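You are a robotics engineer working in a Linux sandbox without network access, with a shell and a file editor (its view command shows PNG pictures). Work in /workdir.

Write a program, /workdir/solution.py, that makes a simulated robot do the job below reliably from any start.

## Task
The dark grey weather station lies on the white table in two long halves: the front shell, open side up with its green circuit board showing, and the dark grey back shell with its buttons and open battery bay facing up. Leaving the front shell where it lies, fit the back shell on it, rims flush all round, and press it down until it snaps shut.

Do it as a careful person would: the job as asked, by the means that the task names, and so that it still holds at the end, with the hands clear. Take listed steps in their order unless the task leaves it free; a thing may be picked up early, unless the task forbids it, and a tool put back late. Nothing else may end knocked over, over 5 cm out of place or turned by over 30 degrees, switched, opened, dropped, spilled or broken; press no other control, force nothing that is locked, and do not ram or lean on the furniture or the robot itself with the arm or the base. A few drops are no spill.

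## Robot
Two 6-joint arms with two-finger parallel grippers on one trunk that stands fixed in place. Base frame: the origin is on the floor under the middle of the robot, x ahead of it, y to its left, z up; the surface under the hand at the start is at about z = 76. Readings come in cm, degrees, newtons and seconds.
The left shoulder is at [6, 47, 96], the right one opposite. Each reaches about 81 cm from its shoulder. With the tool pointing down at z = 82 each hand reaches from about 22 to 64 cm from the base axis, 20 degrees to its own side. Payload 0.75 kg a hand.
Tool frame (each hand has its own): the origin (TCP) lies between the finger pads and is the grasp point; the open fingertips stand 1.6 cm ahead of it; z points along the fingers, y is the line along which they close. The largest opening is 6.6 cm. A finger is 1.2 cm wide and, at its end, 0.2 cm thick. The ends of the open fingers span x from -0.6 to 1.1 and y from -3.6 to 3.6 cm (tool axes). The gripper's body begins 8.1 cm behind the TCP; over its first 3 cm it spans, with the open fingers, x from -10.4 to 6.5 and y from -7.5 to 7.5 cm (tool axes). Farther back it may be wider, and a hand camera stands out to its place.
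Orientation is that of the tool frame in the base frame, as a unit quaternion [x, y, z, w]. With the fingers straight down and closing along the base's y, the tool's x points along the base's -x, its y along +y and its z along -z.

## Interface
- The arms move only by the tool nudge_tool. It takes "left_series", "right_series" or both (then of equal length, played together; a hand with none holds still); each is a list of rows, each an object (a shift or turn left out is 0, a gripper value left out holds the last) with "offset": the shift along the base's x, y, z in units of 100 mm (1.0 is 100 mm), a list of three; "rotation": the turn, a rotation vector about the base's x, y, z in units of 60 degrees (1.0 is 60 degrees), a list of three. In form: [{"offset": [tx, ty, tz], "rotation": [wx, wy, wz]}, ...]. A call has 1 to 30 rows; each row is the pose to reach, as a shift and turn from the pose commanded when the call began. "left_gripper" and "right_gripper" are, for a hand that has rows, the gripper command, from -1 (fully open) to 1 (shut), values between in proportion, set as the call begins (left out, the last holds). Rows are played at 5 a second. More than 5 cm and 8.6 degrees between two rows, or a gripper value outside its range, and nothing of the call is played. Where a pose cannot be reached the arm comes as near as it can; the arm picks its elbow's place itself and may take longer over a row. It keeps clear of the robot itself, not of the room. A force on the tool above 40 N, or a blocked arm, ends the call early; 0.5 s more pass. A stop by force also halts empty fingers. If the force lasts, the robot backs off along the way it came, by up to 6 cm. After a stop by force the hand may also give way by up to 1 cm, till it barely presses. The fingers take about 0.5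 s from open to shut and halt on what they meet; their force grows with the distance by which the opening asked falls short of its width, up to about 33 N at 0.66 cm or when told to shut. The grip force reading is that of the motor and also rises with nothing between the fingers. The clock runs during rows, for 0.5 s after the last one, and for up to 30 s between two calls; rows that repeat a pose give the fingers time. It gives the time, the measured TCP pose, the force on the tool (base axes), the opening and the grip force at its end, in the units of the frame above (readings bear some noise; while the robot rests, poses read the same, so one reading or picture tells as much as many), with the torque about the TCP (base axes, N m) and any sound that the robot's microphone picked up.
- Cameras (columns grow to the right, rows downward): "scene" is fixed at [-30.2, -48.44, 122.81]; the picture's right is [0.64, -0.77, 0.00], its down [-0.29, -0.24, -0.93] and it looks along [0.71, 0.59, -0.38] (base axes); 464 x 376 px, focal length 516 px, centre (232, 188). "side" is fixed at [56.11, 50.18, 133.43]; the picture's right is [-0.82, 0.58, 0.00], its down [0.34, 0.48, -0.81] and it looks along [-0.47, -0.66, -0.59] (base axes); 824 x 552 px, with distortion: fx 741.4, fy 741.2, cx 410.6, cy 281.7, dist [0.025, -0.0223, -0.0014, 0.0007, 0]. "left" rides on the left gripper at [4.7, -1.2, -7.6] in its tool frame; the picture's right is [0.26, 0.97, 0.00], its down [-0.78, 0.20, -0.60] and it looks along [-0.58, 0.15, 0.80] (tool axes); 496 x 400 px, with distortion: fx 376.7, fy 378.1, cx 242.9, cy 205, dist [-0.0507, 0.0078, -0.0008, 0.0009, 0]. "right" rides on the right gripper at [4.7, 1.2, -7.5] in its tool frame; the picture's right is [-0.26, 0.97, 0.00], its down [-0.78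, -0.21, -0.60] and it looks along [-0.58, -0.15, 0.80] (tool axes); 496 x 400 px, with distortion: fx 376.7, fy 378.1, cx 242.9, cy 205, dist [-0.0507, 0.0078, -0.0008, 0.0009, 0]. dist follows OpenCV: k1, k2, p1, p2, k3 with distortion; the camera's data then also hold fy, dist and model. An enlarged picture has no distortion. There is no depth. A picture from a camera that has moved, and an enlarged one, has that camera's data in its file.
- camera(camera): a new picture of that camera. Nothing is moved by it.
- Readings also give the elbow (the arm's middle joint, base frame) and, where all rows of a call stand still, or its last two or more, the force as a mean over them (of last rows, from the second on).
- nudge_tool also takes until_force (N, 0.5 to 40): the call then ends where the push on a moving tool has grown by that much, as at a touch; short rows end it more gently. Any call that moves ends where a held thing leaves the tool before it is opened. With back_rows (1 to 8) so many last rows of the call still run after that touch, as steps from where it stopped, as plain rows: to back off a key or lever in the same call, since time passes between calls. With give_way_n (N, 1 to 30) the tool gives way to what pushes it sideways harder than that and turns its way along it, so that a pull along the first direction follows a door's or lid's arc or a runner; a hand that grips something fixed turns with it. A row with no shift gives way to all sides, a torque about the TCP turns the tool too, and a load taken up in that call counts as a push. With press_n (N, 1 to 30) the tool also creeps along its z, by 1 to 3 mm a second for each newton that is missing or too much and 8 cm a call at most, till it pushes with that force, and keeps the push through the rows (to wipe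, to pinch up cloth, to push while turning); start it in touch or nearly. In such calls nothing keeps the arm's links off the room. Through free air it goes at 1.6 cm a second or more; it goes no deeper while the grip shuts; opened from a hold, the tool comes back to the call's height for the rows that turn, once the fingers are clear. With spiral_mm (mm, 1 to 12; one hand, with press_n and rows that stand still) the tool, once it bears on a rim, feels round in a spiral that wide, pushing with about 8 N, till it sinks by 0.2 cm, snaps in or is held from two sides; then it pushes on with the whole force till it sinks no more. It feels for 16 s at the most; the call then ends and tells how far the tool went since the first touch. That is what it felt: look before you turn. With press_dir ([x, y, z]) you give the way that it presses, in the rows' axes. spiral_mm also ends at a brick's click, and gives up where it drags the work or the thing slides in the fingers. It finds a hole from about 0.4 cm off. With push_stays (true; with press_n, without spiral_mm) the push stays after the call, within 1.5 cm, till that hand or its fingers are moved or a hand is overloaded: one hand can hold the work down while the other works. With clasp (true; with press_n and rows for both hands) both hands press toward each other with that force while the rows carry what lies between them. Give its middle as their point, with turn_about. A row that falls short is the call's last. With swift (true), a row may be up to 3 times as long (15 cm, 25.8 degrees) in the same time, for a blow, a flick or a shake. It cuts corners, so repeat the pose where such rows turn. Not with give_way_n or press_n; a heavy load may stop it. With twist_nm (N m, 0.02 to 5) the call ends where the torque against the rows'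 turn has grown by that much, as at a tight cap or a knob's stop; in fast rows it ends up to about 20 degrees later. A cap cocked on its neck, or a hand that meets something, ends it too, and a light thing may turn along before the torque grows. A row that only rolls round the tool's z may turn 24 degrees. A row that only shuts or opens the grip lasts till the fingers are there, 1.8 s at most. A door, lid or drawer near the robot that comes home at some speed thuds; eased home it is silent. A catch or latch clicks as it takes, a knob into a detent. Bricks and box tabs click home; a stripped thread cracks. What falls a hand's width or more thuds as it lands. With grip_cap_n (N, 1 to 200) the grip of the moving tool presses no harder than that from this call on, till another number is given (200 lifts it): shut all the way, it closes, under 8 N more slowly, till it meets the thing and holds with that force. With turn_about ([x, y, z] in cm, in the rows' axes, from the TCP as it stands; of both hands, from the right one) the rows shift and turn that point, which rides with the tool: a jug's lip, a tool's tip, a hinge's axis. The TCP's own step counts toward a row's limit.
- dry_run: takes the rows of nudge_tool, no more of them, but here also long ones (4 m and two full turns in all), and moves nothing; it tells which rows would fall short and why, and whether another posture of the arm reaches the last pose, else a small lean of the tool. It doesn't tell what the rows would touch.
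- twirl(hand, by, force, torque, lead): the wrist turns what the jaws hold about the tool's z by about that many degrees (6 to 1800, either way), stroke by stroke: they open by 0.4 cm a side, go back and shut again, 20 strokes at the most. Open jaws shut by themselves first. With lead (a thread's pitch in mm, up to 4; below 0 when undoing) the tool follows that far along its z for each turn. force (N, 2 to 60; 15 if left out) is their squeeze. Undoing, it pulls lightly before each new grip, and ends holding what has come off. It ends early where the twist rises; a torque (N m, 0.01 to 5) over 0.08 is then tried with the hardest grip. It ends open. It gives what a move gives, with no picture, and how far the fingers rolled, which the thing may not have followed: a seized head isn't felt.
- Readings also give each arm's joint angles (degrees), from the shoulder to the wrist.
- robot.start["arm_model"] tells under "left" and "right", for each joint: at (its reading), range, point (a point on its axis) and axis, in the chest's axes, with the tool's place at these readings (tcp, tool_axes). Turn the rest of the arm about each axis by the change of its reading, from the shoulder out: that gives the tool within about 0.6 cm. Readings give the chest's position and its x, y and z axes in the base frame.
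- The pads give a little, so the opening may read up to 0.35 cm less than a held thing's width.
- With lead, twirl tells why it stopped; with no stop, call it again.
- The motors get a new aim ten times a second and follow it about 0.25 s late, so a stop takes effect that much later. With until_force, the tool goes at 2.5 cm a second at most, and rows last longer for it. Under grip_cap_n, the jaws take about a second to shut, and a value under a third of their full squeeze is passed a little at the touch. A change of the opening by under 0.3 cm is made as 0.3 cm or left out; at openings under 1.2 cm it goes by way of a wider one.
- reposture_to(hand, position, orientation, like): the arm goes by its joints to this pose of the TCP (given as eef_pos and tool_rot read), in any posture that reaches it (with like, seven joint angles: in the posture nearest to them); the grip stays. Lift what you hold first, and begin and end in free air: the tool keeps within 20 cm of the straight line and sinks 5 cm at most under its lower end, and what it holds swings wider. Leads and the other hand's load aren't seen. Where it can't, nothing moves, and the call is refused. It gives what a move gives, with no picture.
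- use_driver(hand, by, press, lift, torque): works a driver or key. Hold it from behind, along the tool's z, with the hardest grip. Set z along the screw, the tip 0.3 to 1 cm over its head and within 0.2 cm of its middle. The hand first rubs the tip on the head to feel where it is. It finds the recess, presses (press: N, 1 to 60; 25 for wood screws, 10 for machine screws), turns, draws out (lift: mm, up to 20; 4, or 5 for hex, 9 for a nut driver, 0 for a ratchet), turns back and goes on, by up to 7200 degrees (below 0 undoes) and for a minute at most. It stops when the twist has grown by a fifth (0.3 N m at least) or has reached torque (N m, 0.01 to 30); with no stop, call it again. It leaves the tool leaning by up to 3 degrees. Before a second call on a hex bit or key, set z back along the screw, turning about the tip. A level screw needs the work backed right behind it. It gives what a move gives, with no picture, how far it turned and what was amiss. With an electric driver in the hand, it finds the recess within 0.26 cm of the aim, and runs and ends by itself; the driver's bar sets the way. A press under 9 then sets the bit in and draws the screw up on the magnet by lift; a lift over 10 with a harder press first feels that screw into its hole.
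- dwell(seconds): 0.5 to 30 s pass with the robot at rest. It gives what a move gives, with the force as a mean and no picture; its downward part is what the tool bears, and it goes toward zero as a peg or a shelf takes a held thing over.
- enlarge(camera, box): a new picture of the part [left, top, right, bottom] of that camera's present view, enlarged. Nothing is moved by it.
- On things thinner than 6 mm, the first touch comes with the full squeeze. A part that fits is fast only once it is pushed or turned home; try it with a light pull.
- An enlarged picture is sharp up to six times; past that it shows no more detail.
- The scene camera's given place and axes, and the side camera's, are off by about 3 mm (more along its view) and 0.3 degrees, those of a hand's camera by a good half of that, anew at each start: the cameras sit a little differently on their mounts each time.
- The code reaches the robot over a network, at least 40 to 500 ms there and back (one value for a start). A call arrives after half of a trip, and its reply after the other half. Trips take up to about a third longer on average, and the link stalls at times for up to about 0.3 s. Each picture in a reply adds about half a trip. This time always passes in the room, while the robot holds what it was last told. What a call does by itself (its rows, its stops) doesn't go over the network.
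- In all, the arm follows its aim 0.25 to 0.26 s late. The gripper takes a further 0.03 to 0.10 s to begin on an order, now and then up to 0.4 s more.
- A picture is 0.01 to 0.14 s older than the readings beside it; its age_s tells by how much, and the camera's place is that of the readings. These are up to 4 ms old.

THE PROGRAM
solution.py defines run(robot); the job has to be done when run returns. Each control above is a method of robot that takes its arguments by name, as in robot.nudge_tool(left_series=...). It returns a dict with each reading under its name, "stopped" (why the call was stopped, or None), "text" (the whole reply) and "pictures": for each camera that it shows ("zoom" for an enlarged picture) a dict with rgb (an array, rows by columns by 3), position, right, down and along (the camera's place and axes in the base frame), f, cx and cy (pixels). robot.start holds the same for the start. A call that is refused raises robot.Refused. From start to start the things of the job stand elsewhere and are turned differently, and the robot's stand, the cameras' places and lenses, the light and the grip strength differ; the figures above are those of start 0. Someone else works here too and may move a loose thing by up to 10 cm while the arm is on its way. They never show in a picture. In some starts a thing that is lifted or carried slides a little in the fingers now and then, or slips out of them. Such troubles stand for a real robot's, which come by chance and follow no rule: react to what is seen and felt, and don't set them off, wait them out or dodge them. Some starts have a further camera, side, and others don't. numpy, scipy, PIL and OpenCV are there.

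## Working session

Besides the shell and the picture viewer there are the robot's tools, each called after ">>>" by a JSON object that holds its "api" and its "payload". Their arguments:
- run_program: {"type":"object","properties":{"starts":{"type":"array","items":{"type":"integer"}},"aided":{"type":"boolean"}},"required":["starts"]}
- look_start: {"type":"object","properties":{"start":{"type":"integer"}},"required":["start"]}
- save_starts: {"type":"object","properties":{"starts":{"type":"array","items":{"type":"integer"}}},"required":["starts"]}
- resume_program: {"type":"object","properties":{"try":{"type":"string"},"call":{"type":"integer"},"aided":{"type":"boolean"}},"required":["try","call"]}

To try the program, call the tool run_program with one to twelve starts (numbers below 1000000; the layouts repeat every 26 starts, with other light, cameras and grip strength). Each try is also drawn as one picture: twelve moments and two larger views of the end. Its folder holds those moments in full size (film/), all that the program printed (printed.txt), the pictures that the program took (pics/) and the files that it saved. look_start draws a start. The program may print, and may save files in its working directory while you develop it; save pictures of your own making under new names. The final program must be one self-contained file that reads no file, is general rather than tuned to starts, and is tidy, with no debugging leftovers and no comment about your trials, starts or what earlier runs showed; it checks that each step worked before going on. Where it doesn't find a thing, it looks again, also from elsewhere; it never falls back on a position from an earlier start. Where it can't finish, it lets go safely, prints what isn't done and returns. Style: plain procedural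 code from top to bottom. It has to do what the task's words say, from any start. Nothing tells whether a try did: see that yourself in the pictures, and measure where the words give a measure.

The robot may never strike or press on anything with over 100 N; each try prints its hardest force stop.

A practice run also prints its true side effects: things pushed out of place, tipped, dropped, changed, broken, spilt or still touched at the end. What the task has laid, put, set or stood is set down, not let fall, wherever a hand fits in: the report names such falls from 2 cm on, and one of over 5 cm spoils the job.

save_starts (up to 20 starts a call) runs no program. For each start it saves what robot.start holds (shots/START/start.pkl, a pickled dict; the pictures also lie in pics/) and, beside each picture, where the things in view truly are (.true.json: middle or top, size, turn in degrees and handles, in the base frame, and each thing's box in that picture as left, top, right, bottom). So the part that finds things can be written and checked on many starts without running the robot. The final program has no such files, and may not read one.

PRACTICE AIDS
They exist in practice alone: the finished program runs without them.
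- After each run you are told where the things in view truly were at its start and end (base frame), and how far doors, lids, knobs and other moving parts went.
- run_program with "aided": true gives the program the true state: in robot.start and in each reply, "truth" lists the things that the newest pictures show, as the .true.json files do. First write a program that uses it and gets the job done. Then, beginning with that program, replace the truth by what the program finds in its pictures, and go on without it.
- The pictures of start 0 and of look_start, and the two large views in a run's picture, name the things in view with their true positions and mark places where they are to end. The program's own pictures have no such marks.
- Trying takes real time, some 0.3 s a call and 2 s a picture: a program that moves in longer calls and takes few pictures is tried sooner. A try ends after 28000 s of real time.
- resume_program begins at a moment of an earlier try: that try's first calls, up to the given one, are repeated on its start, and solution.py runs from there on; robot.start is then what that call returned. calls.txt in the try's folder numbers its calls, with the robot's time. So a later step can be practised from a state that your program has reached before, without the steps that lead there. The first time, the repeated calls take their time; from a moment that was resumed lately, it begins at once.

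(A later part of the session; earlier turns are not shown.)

View /workdir/v1.png

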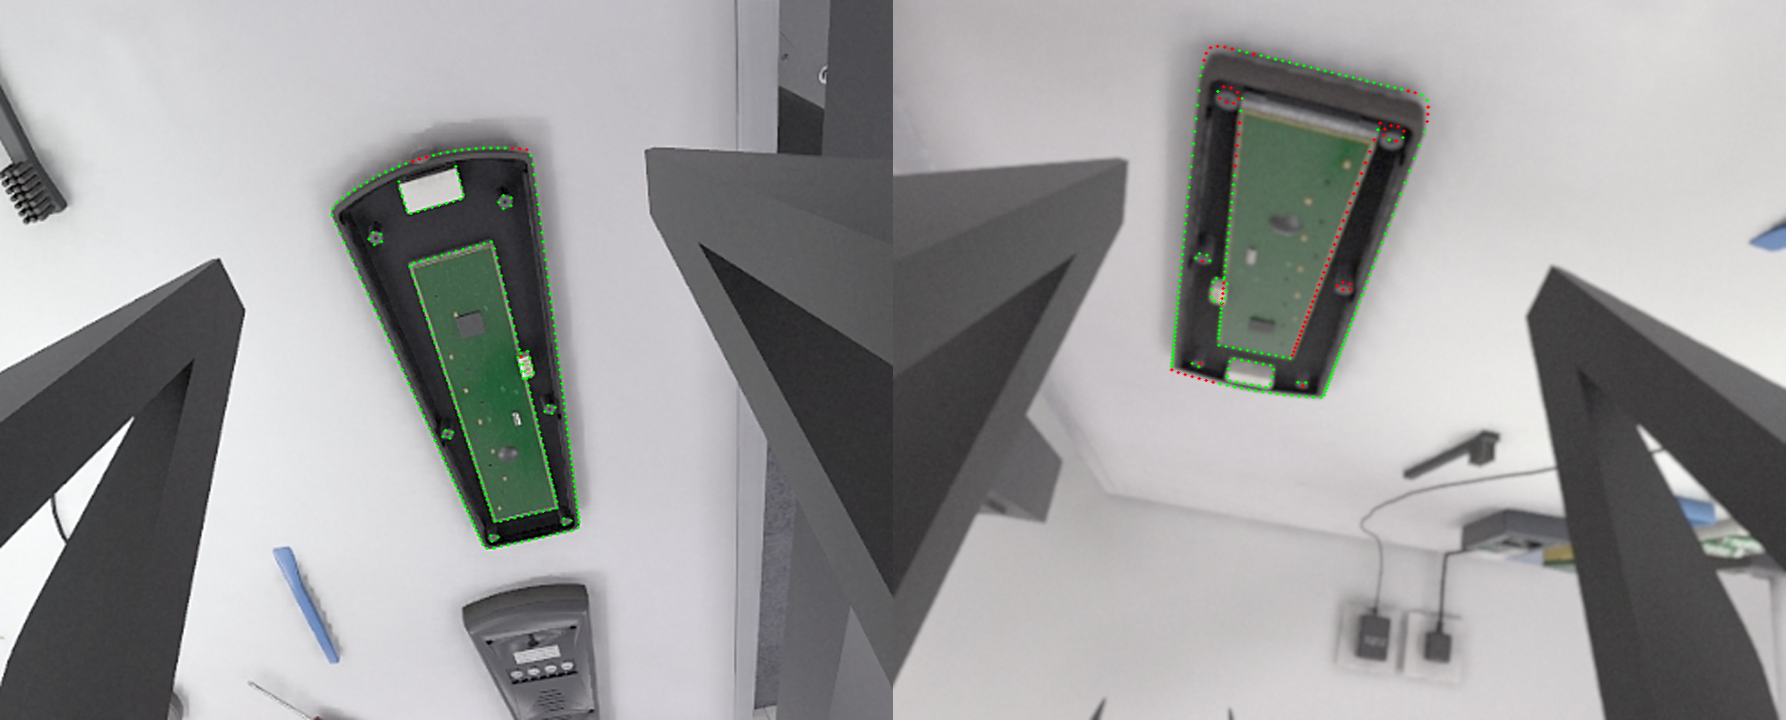

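```bash
cd /workdir; ls; ls dev runs; cat dev/vis0.py
```

```text
dev
m_scene.png
m_side.png
mont.py
pics
runs
shots
solution.py
start0
tab.py
v1.png
v2.png
dev:
ba.py
base.py
e1.py
e2.py
e3.py
e4.py
fing.py
kin.py
q.pkl
rect.py
resp.pkl
show.py
t1.py
t2.py
t3.py
t4.py
t5.py
t6.py
t7.py
vis0.py

runs:
003_start0
004_start11
004_start12
004_start16
004_start20
004_start3
004_start5
004_start6
004_start9
005_start4
006_start4
007_start4
import numpy as np, cv2
from scipy.spatial.transform import Rotation as Rot
def frame(R, p):
    T = np.eye(4); T[:3, :3] = R; T[:3, 3] = p; return T
def rv(v): return Rot.from_rotvec(np.radians(np.array(v, float))).as_matrix()
inv = np.linalg.inv
def apply(T, P): return P @ T[:3, :3].T + T[:3, 3]
def view_of(p):
    R = Rot.from_matrix(np.array([p['right'], p['down'], p['along']], float).T).as_matrix()
    g = cv2.cvtColor(np.ascontiguousarray(p['rgb']), cv2.COLOR_RGB2GRAY).astype(np.float32)
    return dict(T=frame(R, p['position']), f=np.array([p['f'], p.get('fy', p['f'])]), c=np.array([p['cx'], p['cy']]),
                dist=np.array(p.get('dist', np.zeros(5)), float), gray=cv2.GaussianBlur(g, (0, 0), 0.7), rgb=p['rgb'])
def project(v, C):
    z = np.maximum(C[..., 2], 0.5); x = C[..., 0] / z; y = C[..., 1] / z
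    k1, k2, p1, p2, k3 = v['dist']; r2 = np.minimum(x * x + y * y, 1.5); k = 1 + r2 * (k1 + r2 * (k2 + r2 * k3))
    return np.stack([x * k + 2 * p1 * x * y + p2 * (r2 + 2 * x * x), y * k + p1 * (r2 + 2 * y * y) + 2 * p2 * x * y], -1) * v['f'] + v['c'] + PIX
PIX = -0.5
def sample(img, u):
    return cv2.remap(img, u[..., 0].astype(np.float32), u[..., 1].astype(np.float32), cv2.INTER_LINEAR, borderMode=cv2.BORDER_REPLICATE)
def rect(x0, x1, y0, y1, z): return np.array([[x0, y0, z], [x1, y0, z], [x1, y1, z], [x0, y1, z]], float)
def disc(x, y, r, z):
    a = np.linspace(0, 2 * np.pi, 12, endpoint=False); return np.stack([x + r * np.cos(a), y + r * np.sin(a), 0 * a + z], 1)
def ring(q, inset, z):
    x0, x1 = -11.75, 11.75
    a = np.radians([180, 157, 135, 114, 94]); b = np.radians([94, 70, 47, 24])
    h = np.vstack([np.stack([x0 + q['r0'] * (1 + np.cos(a)), q['w0'] + q['r0'] * (np.sin(a) - 1)], 1),
                   np.stack([q['xc'] + q['r1'] * np.cos(b), q['w1'] + q['r1'] * (np.sin(b) - 1)], 1)])
    t = np.array([.8, .6, .4, .2, 0]); e = h[-1]
    h = np.vstack([h, np.stack([x1 - (x1 - e[0]) * (t ** 2 * (1 - q['c4']) + q['c4'] * t ** 4), e[1] * t], 1)])
    w = np.where(h[:, 0] < 0, q['w0'], q['w1'])
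    h = np.stack([h[:, 0] - inset * np.sign(h[:, 0]), h[:, 1] * (1 - inset / w)], 1)
    h = np.vstack([h, h[-2::-1] * [1, -1]])
    return np.c_[h, np.full(len(h), z)]
Q = dict(r0=.48, w0=2.93, r1=.3, xc=10.66, w1=4.23, c4=0.0, H=1.9, ra=.6, rb=1.0,
  bx0=-9.79, bx1=-4.02, by=1.55, ga=-3.52, gda=.4, gb=-1.1, gdb=.55, h1x=-10.84, h1y=2.2, h2x=-2.2, h2y=2.71, h3x=9.24, h3y=2.83, hr=.25, hz=0., 
  btx=4.5, bty=1.2, btr=.42, btz=1.86, btz0=1.75, lx0=6.09, lx1=7.48, ly=1.53, kx=8.25, kr=.38,
  F=1.2, fa=0., fb=.45, px0=-10.2, px1=7.2, py=1.87, pz=.6, qx0=-10.3, qx1=7.2, qy=1.9, qz=.3, sx0=9.76, sx1=11.06, sy=1.2, sz0=.3, sz1=1.2,
  cx0=.1, cx1=1.3, cy0=-2.3, cy1=-1.7, cz0=.6, cz1=1.1, poz=1.2, por=.29, icx=3.7, icr=.6, icz=.7, obx=-5., obr=.58, obz=.62)
def back_model(q):
    H = q['H']; a = np.radians([0, 22.5, 45, 67.5, 90])
    body = np.vstack([ring(q, 0, 0)] + [ring(q, q['ra'] * (1 - np.cos(t)), H - q['rb'] * (1 - np.sin(t))) for t in a])
    m = [('body', body), ('dark', rect(q['bx0'], q['bx1'], -q['by'], q['by'], H)), ('light', rect(q['lx0'], q['lx1'], -q['ly'], q['ly'], H))]
    m += [('line', np.array([[q['ga'] + i * q['gda'], y, H] for y in (-.9, .9)])) for i in range(4)]
    m += [('line', np.array([[q['gb'] + i * q['gdb'], y, H] for y in (-.55, .55)])) for i in range(6)]
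    m += [('dark', disc(q[k + 'x'], s * q[k + 'y'], q['hr'], H - q['hz'])) for k in ('h1', 'h2', 'h3') for s in (-1, 1)]
    m += [('light', np.vstack([disc(q['btx'], s * q['bty'], .425, q[z]) for z in ('btz', 'btz0')])) for s in (-1.5, -.5, .5, 1.5)]
    m += [('dark', disc(q['kx'], 0, q['kr'], H))]
    return m
def front_model(q):
    a = np.radians([0, 45, 90])
    body = np.vstack([ring(q, 0, q['F']), ring(q, q['fa'], q['fb'])])
    m = [('rim', body), ('light', np.vstack([rect(q['px0'], q['px1'], -q['py'], q['py'], q['pz']), rect(q['qx0'], q['qx1'], -q['qy'], q['qy'], q['qz'])]))]
    m += [('light', np.vstack([rect(q['sx0'], q['sx1'], -q['sy'], q['sy'], q[z]) for z in ('sz0', 'sz1')]))]
    m += [('light', np.vstack([rect(q['cx0'], q['cx1'], q['cy0'], q['cy1'], q[z]) for z in ('cz0', 'cz1')]))]
    m += [('light', disc(q[k + 'x'], s * q[k + 'y'], q['por'], q['poz'])) for k in ('h1', 'h2', 'h3') for s in (-1, 1)]
    return m
def contour(v, model, T, q, gap=4):
    """sample points of model (pose T in camera)"""
    out = []; base = 0; eye = inv(T)[:3, 3]
    for k, (kind, P) in enumerate(model):
        u = project(v, apply(T, P))
        i = np.array([0, 1]) if kind == 'line' else cv2.convexHull(u.astype(np.float32), returnPoints=False).ravel()
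        j = np.roll(i, -1)
        if kind == 'line': i, j = i[:1], j[:1]
        d = u[j] - u[i]; L = np.hypot(*d.T) + 1e-9; s = np.r_[0, np.cumsum(L)]
        n = int(min(400, max(2, s[-1] / gap))); t = (np.arange(n) + .5) * s[-1] / n
        e = np.searchsorted(s, t) - 1; lam = (t - s[e]) / L[e]
        nrm = np.stack([d[e, 1], -d[e, 0]], 1) / L[e, None]
        X = P[i[e]] * (1 - lam[:, None]) + P[j[e]] * lam[:, None]
        ok = np.ones(n, bool)
        if kind == 'rim': pass
        elif model[0][0] == 'rim':
            s = (q['F'] + .2 - X[:, 2]) / (eye[2] - X[:, 2]); Y = X + s[:, None] * (eye - X)
            ok = (np.abs(Y[:, 1]) < 3.4 + 0.062 * Y[:, 0]) & (np.abs(Y[:, 0]) < 11.4)
        sg = {'light': -1, 'line': 0}.get(kind, 1)
        out.append(np.c_[X, nrm, np.full(n, sg), base + i[e], base + j[e], lam, np.full(n, k)][ok]); base += len(P)
    return np.vstack(out)
def match(v, S, T, reach):
    u = project(v, apply(T, S[:, :3])); n = S[:, 3:5]; H, W = v['gray'].shape
    t = np.arange(-2 * reach - 2, 2 * reach + 3) / 2; tg = n[:, ::-1] * [1, -1]
    pr = sum(sample(v['gray'], u[:, None] + t[None, :, None] * n[:, None] + a * tg[:, None]) for a in (-1, 0, 1)) / 3
    g = np.where(S[:, 5:6] == 0, pr[:, 4:] + pr[:, :-4] - 2 * pr[:, 2:-2], (pr[:, 3:-1] - pr[:, 1:-3]) * S[:, 5:6]); t = t[2:-2]
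    peak = np.zeros_like(g); peak[:, 1:-1] = (g[:, 1:-1] >= g[:, 2:]) & (g[:, 1:-1] > g[:, :-2])
    k = np.clip(np.argmax(peak * np.sqrt(np.maximum(g, 0)) * np.exp(-0.5 * (t / reach) ** 2), 1), 1, len(t) - 2); r = np.arange(len(k))
    a, b, c = g[r, k - 1], g[r, k], g[r, k + 1]
    off = t[k] + 0.25 * (a - c) / np.minimum(a - 2 * b + c, -1e-6)
    seen = (u[:, 0] > 3) & (u[:, 0] < W - 4) & (u[:, 1] > 3) & (u[:, 1] < H - 4)
    if 'mask' in v: seen &= sample(v['mask'], u[None])[0] == 0
    w = seen * peak[r, k] * np.clip((b - 2) / 8, 0, 1)
    return u + np.where(w > 0, off, 0)[:, None] * n, w, seen
def jac(v, S, T):
    C = apply(T, S[:, :3]); n = S[:, 3:5] * v['f']
    g = np.c_[n, -(n * C[:, :2]).sum(1) / C[:, 2]] / C[:, 2:] @ T[:3, :3]
    return np.c_[g, np.cross(S[:, :3], g)]
def step(T, d): return T @ frame(Rot.from_rotvec(d[3:]).as_matrix(), d[:3])
def fit(v, model, T, q, reaches=(12, 8, 6, 4, 3, 2, 2), prior=(1, 1, 1, .05, .05, .1)):
    for reach in reaches:
        S = contour(v, model, T, q); e, w, seen = match(v, S, T, reach)
        for it in range(4):
            r = ((e - project(v, apply(T, S[:, :3]))) * S[:, 3:5]).sum(1); J = jac(v, S, T)
            k = w / (1 + (r / (reach * (0.5 if it < 2 else 0.2))) ** 2) ** (1 if it < 3 else 2)
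            T = step(T, np.linalg.solve(J.T @ (k[:, None] * J) + np.diag(reach ** 2 / np.array(prior) ** 2), J.T @ (k * r)))
    r = ((e - project(v, apply(T, S[:, :3]))) * S[:, 3:5]).sum(1)
    return T, ((w > 0.2) & (np.abs(r) < 1)).sum() / max(seen.sum(), 1), (S, e, w, r, seen)
def draw(v, T, info, sc=2, g=.6):
    S, e, w, r, seen = info
    im = cv2.resize((255 * (v['rgb'][:, :, ::-1] / 255.) ** g).astype(np.uint8), None, fx=sc, fy=sc, interpolation=cv2.INTER_CUBIC)
    for u, ww, rr, s in zip(project(v, apply(T, S[:, :3])), w, r, seen):
        if s: cv2.circle(im, tuple(np.round(((u + .5) * sc - .5) * 8).astype(int)), 8, (0, 255, 0) if ww > .2 and abs(rr) < 1 else (0, 0, 255), -1, cv2.LINE_AA, 3)
    return im
```

```bash
cd /workdir; cat dev/kin.py dev/base.py dev/fing.py dev/e4.py dev/show.py dev/rect.py
```

```text
def kin_setup(start, hand):
    m = start['arm_model'][hand]; use = [0, 1, 3, 4, 5, 6]
    C = frame(np.array(start['chest axes']).T, start['chest position'])
    R = Rot.from_matrix(np.array(m['tool_axes']).T).as_matrix()
    ax = np.array(m['axis'])[use] @ C[:3, :3].T
    return dict(at=np.array(m['at'])[use], range=np.array(m['range'])[use], point=apply(C, np.array(m['point'])[use]),
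                axis=ax / np.linalg.norm(ax, axis=1)[:, None], tool=C @ frame(R, m['tcp']))
def forward(k, q):
    T = np.eye(4); P = []; A = []
    for p, a, d in zip(k['point'], k['axis'], q - k['at']):
        P.append(apply(T, p)); A.append(T[:3, :3] @ a)
        R = rv(a * d); T = T @ frame(R, p - R @ p)
    T = T @ k['tool']; A = np.array(A)
    return T, np.r_[np.radians(np.cross(A, T[:3, 3] - np.array(P))).T, A.T]
def gap(A, B):
    return np.r_[B[:3, 3] - A[:3, 3], np.degrees(Rot.from_matrix(B[:3, :3] @ A[:3, :3].T).as_rotvec())]
def solve_arm(k, T, q):
    q = np.array(q, float)
    for _ in range(60):
        F, J = forward(k, q); e = gap(F, T)
        if np.abs(e).max() < 1e-4: break
        d = np.linalg.solve(J.T @ J + 1e-4 * np.eye(6), J.T @ e)
        q = np.clip(q + d * min(1, 15 / np.abs(d).max()), k['range'][:, 0], k['range'][:, 1])
    return q, np.abs(e).max()
import numpy as np, cv2, pickle, time
from scipy.spatial.transform import Rotation as Rot

DOWN = np.array([[-1., 0, 0], [0, 1, 0], [0, 0, -1]])
def rv(v): return Rot.from_rotvec(np.radians(np.array(v, float))).as_matrix()
class Arm: pass
S = {}
def init(robot):
    S['robot'] = robot; S['last'] = robot.start; S['log'] = []; S['n'] = 0
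    for h in ('left', 'right'):
        S[h] = [np.array(robot.start[h + '_eef_pos'], float), Rot.from_quat(robot.start[h + '_tool_rot']).as_matrix()]
def pose(h, r=None):
    r = r or S['last']
    return np.array(r[h + '_eef_pos'], float), Rot.from_quat(r[h + '_tool_rot']).as_matrix()
def go(h, p, R, step=2.5, astep=7, hold=1, **kw):
    p = np.array(p, float); p0, R0 = S[h]
    d = p - p0; w = np.degrees(Rot.from_matrix(R @ R0.T).as_rotvec())
    n = int(max(1, np.ceil(np.linalg.norm(d) / step), np.ceil(np.linalg.norm(w) / astep)))
    if n + hold > 30:
        go(h, p0 + d / 2, rv(w / 2) @ R0, step, astep, 0, **kw); return go(h, p, R, step, astep, hold, **kw)
    rows = [dict(offset=(d * min(1, i / n) / 10).tolist(), rotation=(w * min(1, i / n) / 60).tolist()) for i in range(1, n + 1 + hold)]
    r = S['robot'].nudge_tool(**{h + '_series': rows}, **kw)
    S['last'] = r; S[h] = [p, R]
    q, Q = pose(h)
    print('go', h, p.round(2), 'err', (q - p).round(2), np.degrees(Rot.from_matrix(Q @ R.T).as_rotvec()).round(1), 'F', r[h + '_force'], 'w', r[h + '_grip_width'], r['stopped'], list(r.get('pictures', {})))
    return r
def keep(name, r):
    pickle.dump(r, open(name + '.pkl', 'wb'))
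def shot(cam, name, box=None):
    r = S['robot'].camera(camera=cam) if box is None else S['robot'].enlarge(camera=cam, box=[int(b) for b in box])
    keep(name, r)
    for k, p in r['pictures'].items(): print(name, k, p['rgb'].shape, {a: b for a, b in p.items() if a != 'rgb'})
    return r
import sys,glob,pickle,re; sys.path.insert(0,'dev')
from vis0 import *
from scipy.optimize import least_squares
np.set_printoptions(precision=3,suppress=True,linewidth=200)
def fingers(p,w):
    x0,x1,t,X0,Y0,X1,Y1,zt=p
    P=np.array([[x0,0,zt],[x1,0,zt],[x1,t,zt],[X0,Y0,-2.4],[X1,0,-2.4],[X1,Y1,-2.4]])+[0,w/2,0]
    return [('dark',P),('dark',P*[1,-1,1])]
items=[]
NOM={}
for h in ('left','right'):
    Ms=[]
    for s in range(26):
        d=pickle.load(open(f'shots/{s}/start.pkl','rb')); v=view_of(d['pictures'][h])
        M=inv(frame(Rot.from_quat(d[h+'_tool_rot']).as_matrix(),d[h+'_eef_pos']))@v['T']; Ms.append(M)
        items.append([v,d[h+'_grip_width'],(h,s),M])
log=pickle.load(open('runs/005_start4/log.pkl','rb')); w=6.6; M4=items[4][3]
seq=[]
for e in log[1:]:
    if e[0]=='move': w=e[3]['left_grip_width']
    elif e[1]=='left': seq.append([view_of(e[2]),w,('left',4),M4])
items+=seq[-5:-1]*3; print([i[1] for i in seq[-5:]])
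keys=sorted({i[2] for i in items}); off={k:np.zeros(3) for k in keys}
p=np.array([-.1,1.1,.2,-1.1,0,1.1,1.8,1.6]); p0=p.copy()
for reach in (14,14,10,8,6,4,3,2,2):
    N=len(p); A=np.zeros((N+3*len(keys),)*2); b=np.zeros(len(A)); sc=[]
    for v,w,key,M in items:
        T=inv(frame(np.eye(3),off[key])@M); mod=fingers(p,w)
        S=contour(v,mod,T,None,3); S=S[S[:,2]>-1.5]; e,ww,seen=match(v,S,T,reach)
        r=((e-project(v,apply(T,S[:,:3])))*S[:,3:5]).sum(1); J=jac(v,S,T)
        dP=np.array([(np.vstack([x for _,x in fingers(p+1e-4*np.eye(N)[i],w)])-np.vstack([x for _,x in mod]))/1e-4 for i in range(N)])
        D=dP[:,S[:,6].astype(int)]*(1-S[:,8:9])+dP[:,S[:,7].astype(int)]*S[:,8:9]
        JJ=np.c_[(D*J[None,:,:3]).sum(2).T,-J[:,:3]]; n=keys.index(key); idx=np.r_[0:N,N+3*n:N+3*n+3]
        k=ww/(1+(r/(reach*.4))**2); A[np.ix_(idx,idx)]+=JJ.T@(k[:,None]*JJ); b[idx]+=JJ.T@(k*r)
        sc.append(((ww>.2)&(abs(r)<1)).sum()/seen.sum())
    A+=np.diag(np.r_[np.ones(N)*10,np.ones(3*len(keys))*100]); b+=np.r_[10*(p0-p),-100*np.concatenate([off[k] for k in keys])]
    d=np.linalg.solve(A,b); p+=d[:N]
    for n,k in enumerate(keys): off[k]+=d[N+3*n:N+3*n+3]
print(p,np.round(sc,2)[::4])
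for h in ('left','right'):
    O=np.array([off[k] for k in keys if k[0]==h]); G=np.array([i[3][:3,3] for i in items[:52] if i[2][0]==h]); print(h,O.mean(0),O.std(0),'true mount sd',(O+G).std(0),(O+G).mean(0))
def frame(R, p):
    T = np.eye(4); T[:3, :3] = R; T[:3, 3] = p; return T
def apply(T, P): return P @ T[:3, :3].T + T[:3, 3]
def run(robot):
    init(robot); log = []
    import builtins
    pr = builtins.print; builtins.print = lambda *a, **k: None
    go('right', [33, -35, 100], DOWN)
    R0 = rv([0, 0, -90]) @ rv([0, -30, 0]) @ DOWN; p0 = np.array([36, -2, 84])
    go('left', p0 + [0, 0, 6], R0); r = go('left', p0, R0); builtins.print = pr
    k = kin_setup(robot.start, 'left'); cmd = frame(R0, p0)
    q0, _ = solve_arm(k, cmd, np.array(r['left_joint angles'])[[0, 1, 3, 4, 5, 6]])
    rng = np.random.default_rng(0)
    def play(name, qs):
        nonlocal cmd
        Ts = [forward(k, q)[0] for q in qs]
        rows = [dict(offset=(gap(cmd, T)[:3] / 10).tolist(), rotation=(gap(cmd, T)[3:] / 60).tolist()) for T in Ts]
        r = robot.nudge_tool(left_series=rows); cmd = Ts[-1]
        log.append((name, qs, {a: b for a, b in r.items() if a not in ('pictures', 'truth')}))
    v = np.array([1.2, -3, 2, 2, 2, 2]); w = np.array([.5, 1.6, -.9, 1.2, 1.2, 1.2])
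    schemes = dict(fast=[v * a for a in (.5, 1, 1, 0)], slow=[v * a for a in (.5, 1, 1, .8, .6, .4, .2, 0)],
                   dither=[w * a for a in (1.2, 1.2, -1, -1, .8, .8, -.6, -.6, .4, .4, -.2, -.2, 0)],
                   buzz=[w * a * (-1) ** i for i, a in enumerate(np.linspace(1.4, 0, 14))],
                   ease=[v * a for a in (.5, 1, 1, .6, .35, .2, .1, .05, .02, 0)])
    for name, sc in schemes.items():
        for i in range(12):
            t = q0 + (rng.uniform(-.4, .4, 6) if i >= 5 else 0)
            play(name, [t + d for d in sc])
    for i in range(6): play('still', [t] * 5)
    keep('log', (robot.start, log))
import sys,pickle,numpy as np,cv2
# usage: show.py out cols scale gamma files...
out,cols,sc,g=sys.argv[1],int(sys.argv[2]),float(sys.argv[3]),float(sys.argv[4])
ims=[]
for f in sys.argv[5:]:
    if f.endswith('.pkl'):
        d=pickle.load(open(f,'rb')); im=list(d['pictures'].values())[0]['rgb'][:,:,::-1]
    else: im=cv2.imread(f)
    im=(255*(im/255.)**g).astype(np.uint8)
    im=cv2.resize(im,None,fx=sc,fy=sc,interpolation=cv2.INTER_CUBIC if sc>1 else cv2.INTER_AREA)
    cv2.putText(im,'/'.join(f.split('/')[-2:])[-34:],(5,15),0,0.5,(0,0,255),1); ims.append(im)
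H=max(i.shape[0] for i in ims);W=max(i.shape[1] for i in ims)
ims=[np.pad(i,((0,H-i.shape[0]),(0,W-i.shape[1]),(0,0))) for i in ims]
while len(ims)%cols: ims.append(ims[0]*0)
cv2.imwrite(out,np.vstack([np.hstack(ims[i:i+cols]) for i in range(0,len(ims),cols)]))
import sys,pickle,json,glob,numpy as np,cv2
from scipy.spatial.transform import Rotation as Rot
def truth(s,nm):
    for f in glob.glob(f'/workdir/shots/{s}/pics/*.true.json'):
        for t in json.load(open(f))['things']:
            if t['name']==f'grey station {nm} shell': return t
def proj(p,X):
    d=X-p['position']; c=np.stack([d@p['right'],d@p['down'],d@p['along']],-1)
    return c[...,:2]/c[...,2:]*p['f']+[p['cx'],p['cy']]
def rect(p,t,z,k=70,g=0.6):
    xs=np.arange(-13*k,13*k)/k; ys=np.arange(5*k,-5*k,-1)/k
    X=np.stack(np.broadcast_arrays(xs[None],ys[:,None],0.),-1)
    X=X@Rot.from_euler('z',t['yaw'],degrees=True).as_matrix().T+[t['centre'][0],t['centre'][1],76+z]
    u=proj(p,X).astype(np.float32)
    im=cv2.remap(p['rgb'][:,:,::-1].copy(),u[...,0],u[...,1],cv2.INTER_CUBIC)
    im=(255*(im/255.)**g).astype(np.uint8)
    for x in range(-12,13):
        for y in range(-4,5):
            cv2.drawMarker(im,(int((x+13)*k),int((5-y)*k)),(0,0,255),cv2.MARKER_CROSS,9 if x%5 and y else 17,1)
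    return im
if __name__=='__main__':
    a=[]
    for nm,s,z in (('back',20,1.98),('front',20,1.2)):
        p=pickle.load(open(f'runs/004_start{s}/{nm}_side.pkl','rb'))['pictures']['zoom']
        a.append(rect(p,truth(s,nm),z))
    cv2.imwrite('v1.png',np.vstack(a))
```

```bash
cd /workdir; python -c "
import pickle
d=pickle.load(open('shots/4/start.pkl','rb'))
print({k:(v if k not in('pictures','text') else '') for k,v in d.items()})
"; cat shots/4/pics/*side*.true.json | head -c 2500; python dev/show.py v1.png 2 1 0.7 start0/pics/000_scene.png start0/pics/000_side.png start0/pics/000_left.png start0/pics/000_right.png
```

```text
{'stopped': None, 'text': '', 't': 0.0, 'left_eef_pos': [32.56, 13.87, 101.22], 'left_tool_rot': [0.001, 1.0, 0.004, -0.004], 'left_force': [-0.2, -0.7, 0.1], 'left_ft_torque': [0.03, 0.01, 0.0], 'left_grip_width': 6.6, 'left_gripper_force': 0.0, 'left_joint angles': [51.2, 13.5, 0.0, 81.4, 0.0, 85.8, 51.1], 'left_elbow': [14.0, 36.99, 123.79], 'right_eef_pos': [36.74, -19.99, 104.7], 'right_tool_rot': [0.0, 1.0, -0.003, -0.004], 'right_force': [-0.2, -0.2, 0.5], 'right_ft_torque': [0.03, 0.03, 0.02], 'right_grip_width': 6.6, 'right_gripper_force': 0.1, 'right_joint angles': [41.3, 10.2, 0.0, 79.5, 0.0, 91.0, 41.2], 'right_elbow': [14.41, -39.6, 124.5], 'chest position': [0.01, 0.01, 95.99], 'chest axes': [[1.0, -0.0002, 0.0], [0.0002, 1.0, 0.0], [0.0, 0.0, 1.0]], 'pictures': '', 'arm_model': {'left': {'at': [51.24, 13.52, 0.0, 81.41, 0.05, 85.79, 51.12], 'range': [[-175.0, 175.0], [-104.0, 70.0], [0.0, 0.0], [2.0, 178.0], [-175.0, 175.0], [-105.0, 126.0], [-175.0, 175.0]], 'point': [[6.0, 47.0, -4.81], [6.0, 47.0, 0.0], [6.0, 47.0, 0.0], [14.01, 37.02, 27.78], [26.49, 21.48, 26.06], [32.73, 13.71, 25.2], [32.64, 13.81, 14.73]], 'axis':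 [[0.0, 0.0, -1.0], [0.7797, 0.6261, 0.0], [0.0, 0.0, 0.0], [0.7797, 0.6261, 0.0], [-0.6238, 0.7769, 0.0859], [0.7797, 0.6262, -0.0008], [0.0085, -0.0093, 0.9999]], 'slides': [False, False, False, False, False, False, False], 'tcp': [32.57, 13.9, 5.23], 'tool_axes': [[-1.0, 0.0012, 0.0077], [0.0013, 1.0, 0.0093], [-0.0077, 0.0093, -0.9999]]}, 'right': {'at': [41.29, 10.17, 0.0, 79.49, 0.02, 90.99, 41.18], 'range': [[-175.0, 175.0], [-104.0, 70.0], [0.0, 0.0], [2.0, 178.0], [-175.0, 175.0], [-105.0, 126.0], [-175.0, 175.0]], 'point': [[6.0, -47.0, -4.8], [6.0, -47.0, 0.0], [6.0, -47.0, 0.0], [14.38, -39.64, 28.48], [29.41, -26.44, 28.6], [36.92, -19.84, 28.66], [36.83, -19.92, 18.19]], 'axis': [[0.0, 0.0, 1.0], [-0.6599, 0.7514, 0.0], [0.0, 0.0, 0.0], [-0.6599, 0.7514, 0.0], [0.7514, 0.6599, 0.006], [-0.6599, 0.7514, 0.0003], [-0.0087, -0.0072, -0.9999]], 'slides': [False, False, False, False, False, False, False], 'tcp': [36.76, -19.99, 8.69], 'tool_axes': [[-1.0, -0.001, 0.0079], [-0.0011, 1.0, -0.0072], [-0.0079, -0.0072, -0.9999]]}}}
{"time_s": 0.0, "things": [{"name": "grey station front shell", "centre": [33.5, -14.3, 76.7], "size": [23.5, 8.5, 1.4], "yaw": -89.0, "tilt": 0, "foot_top_z": [76.0, 77.4], "box": [453, 340, 651, 477]}, {"name": "grey station alarm button", "centre": [33.2, 10.5, 77.8], "handles": [[33.2, 10.5, 77.9]], "moves": "slides", "axis": [-0.02, 0.0, -1.0], "now": -0.0, "shut_open": [0.0, 0.1], "box": [387, 299, 393, 304]}, {"name": "grey station hour button", "centre": [34.4, 10.5, 77.8], "handles": [[34.4, 10.5, 77.9]], "moves": "slides", "axis": [-0.02, 0.0, -1.0], "now": -0.0, "shut_open": [0.0, 0.1], "box": [393, 295, 400, 300]}, {"name": "grey station unit button", "centre": [35.6, 10.5, 77.8], "handles": [[35.6, 10.5, 77.9]], "moves": "slides",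 "axis": [-0.02, 0.0, -1.0], "now": -0.0, "shut_open": [0.0, 0.1], "box": [400, 291, 407, 296]}, {"name": "grey station back shell", "centre": [35.0, 15.0, 77.0], "size": [23.5, 8.5, 1.9], "yaw": -90.0, "tilt": 1, "foot_top_z": [76.0, 78.1], "box": [305, 241, 456, 341]}, {"name": "grey station channel button", "centre": [36.8, 10.5, 77.7], "handles": [[36.8, 10.5, 77.9]], "moves": "slides", "axis": [-0.02, 0.0, -1.0], "now": -0.0, "shut_open": [0.0, 0.1], "box": [406, 287, 412, 292]}, {"name": "grey station second battery slot spring", "centre": [34.3, 19.4, 77.0], "moves": "slides", "axis": [0.0, -1.0, 0.0], "now": -0.0, "shut_open": [0.0, 0.2]}, {"name": "grey station first battery slot spring", "centre": [35.8, 24.3, 77.0], "moves": "slides", "axis": [0.0, 1.0, 0.0], "now": -0.0, "shut_open": [0.0, 0.2], "box": [332, 252, 337, 260]}, {"name": "grey station talk button", "centre": [33.6, -26.2, 76.8], "handles": [[33.6, -26.3, 76.8]], "moves": "slides", "axis": [-0.01, 1.0, 0.0], "now": -0.0, "shut_open": [0.0, 0.1], "box": [636, 453, 643, 462]}, {"name": "cross-head screwdriver", "centre": [53.0, 14.5, 76.9], "size": [16.5, 1.8, 1.8], "yaw": -70.0, "tilt": 0, "foot_top_z": [76.0, 77.8], "box": [411, 218, 517, 247]}, {"name": "plastic pry tool", "centre": [48.8, 0.9, 76.3], "size": [12.2, 1.2, 0.7], "yaw": -94.0, "tilt": 0, "foot_top_z": [76.0, 76.7], "box": [486, 267, 556, 312]}, {"name": "circuit brush", "centre": [48.8, -35.3, 76.9], "size": [14.5, 1.3, 1.9], "yaw": 86.0, "tilt": 0, "foot_top_z": [76.0, 77.9], "box": [720, 381, 834, 461]}, {"name": "stand cord", "centre": [56.6, -40.8, 76.5], "corners": [[62.0, 4.6, 76.4], [60.2, 3.7, 76.2], [58.0, -84.4, 85.1], [58.1, -84.4, 81.9]], "top_z": 85.1, "box": [549, 2
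```

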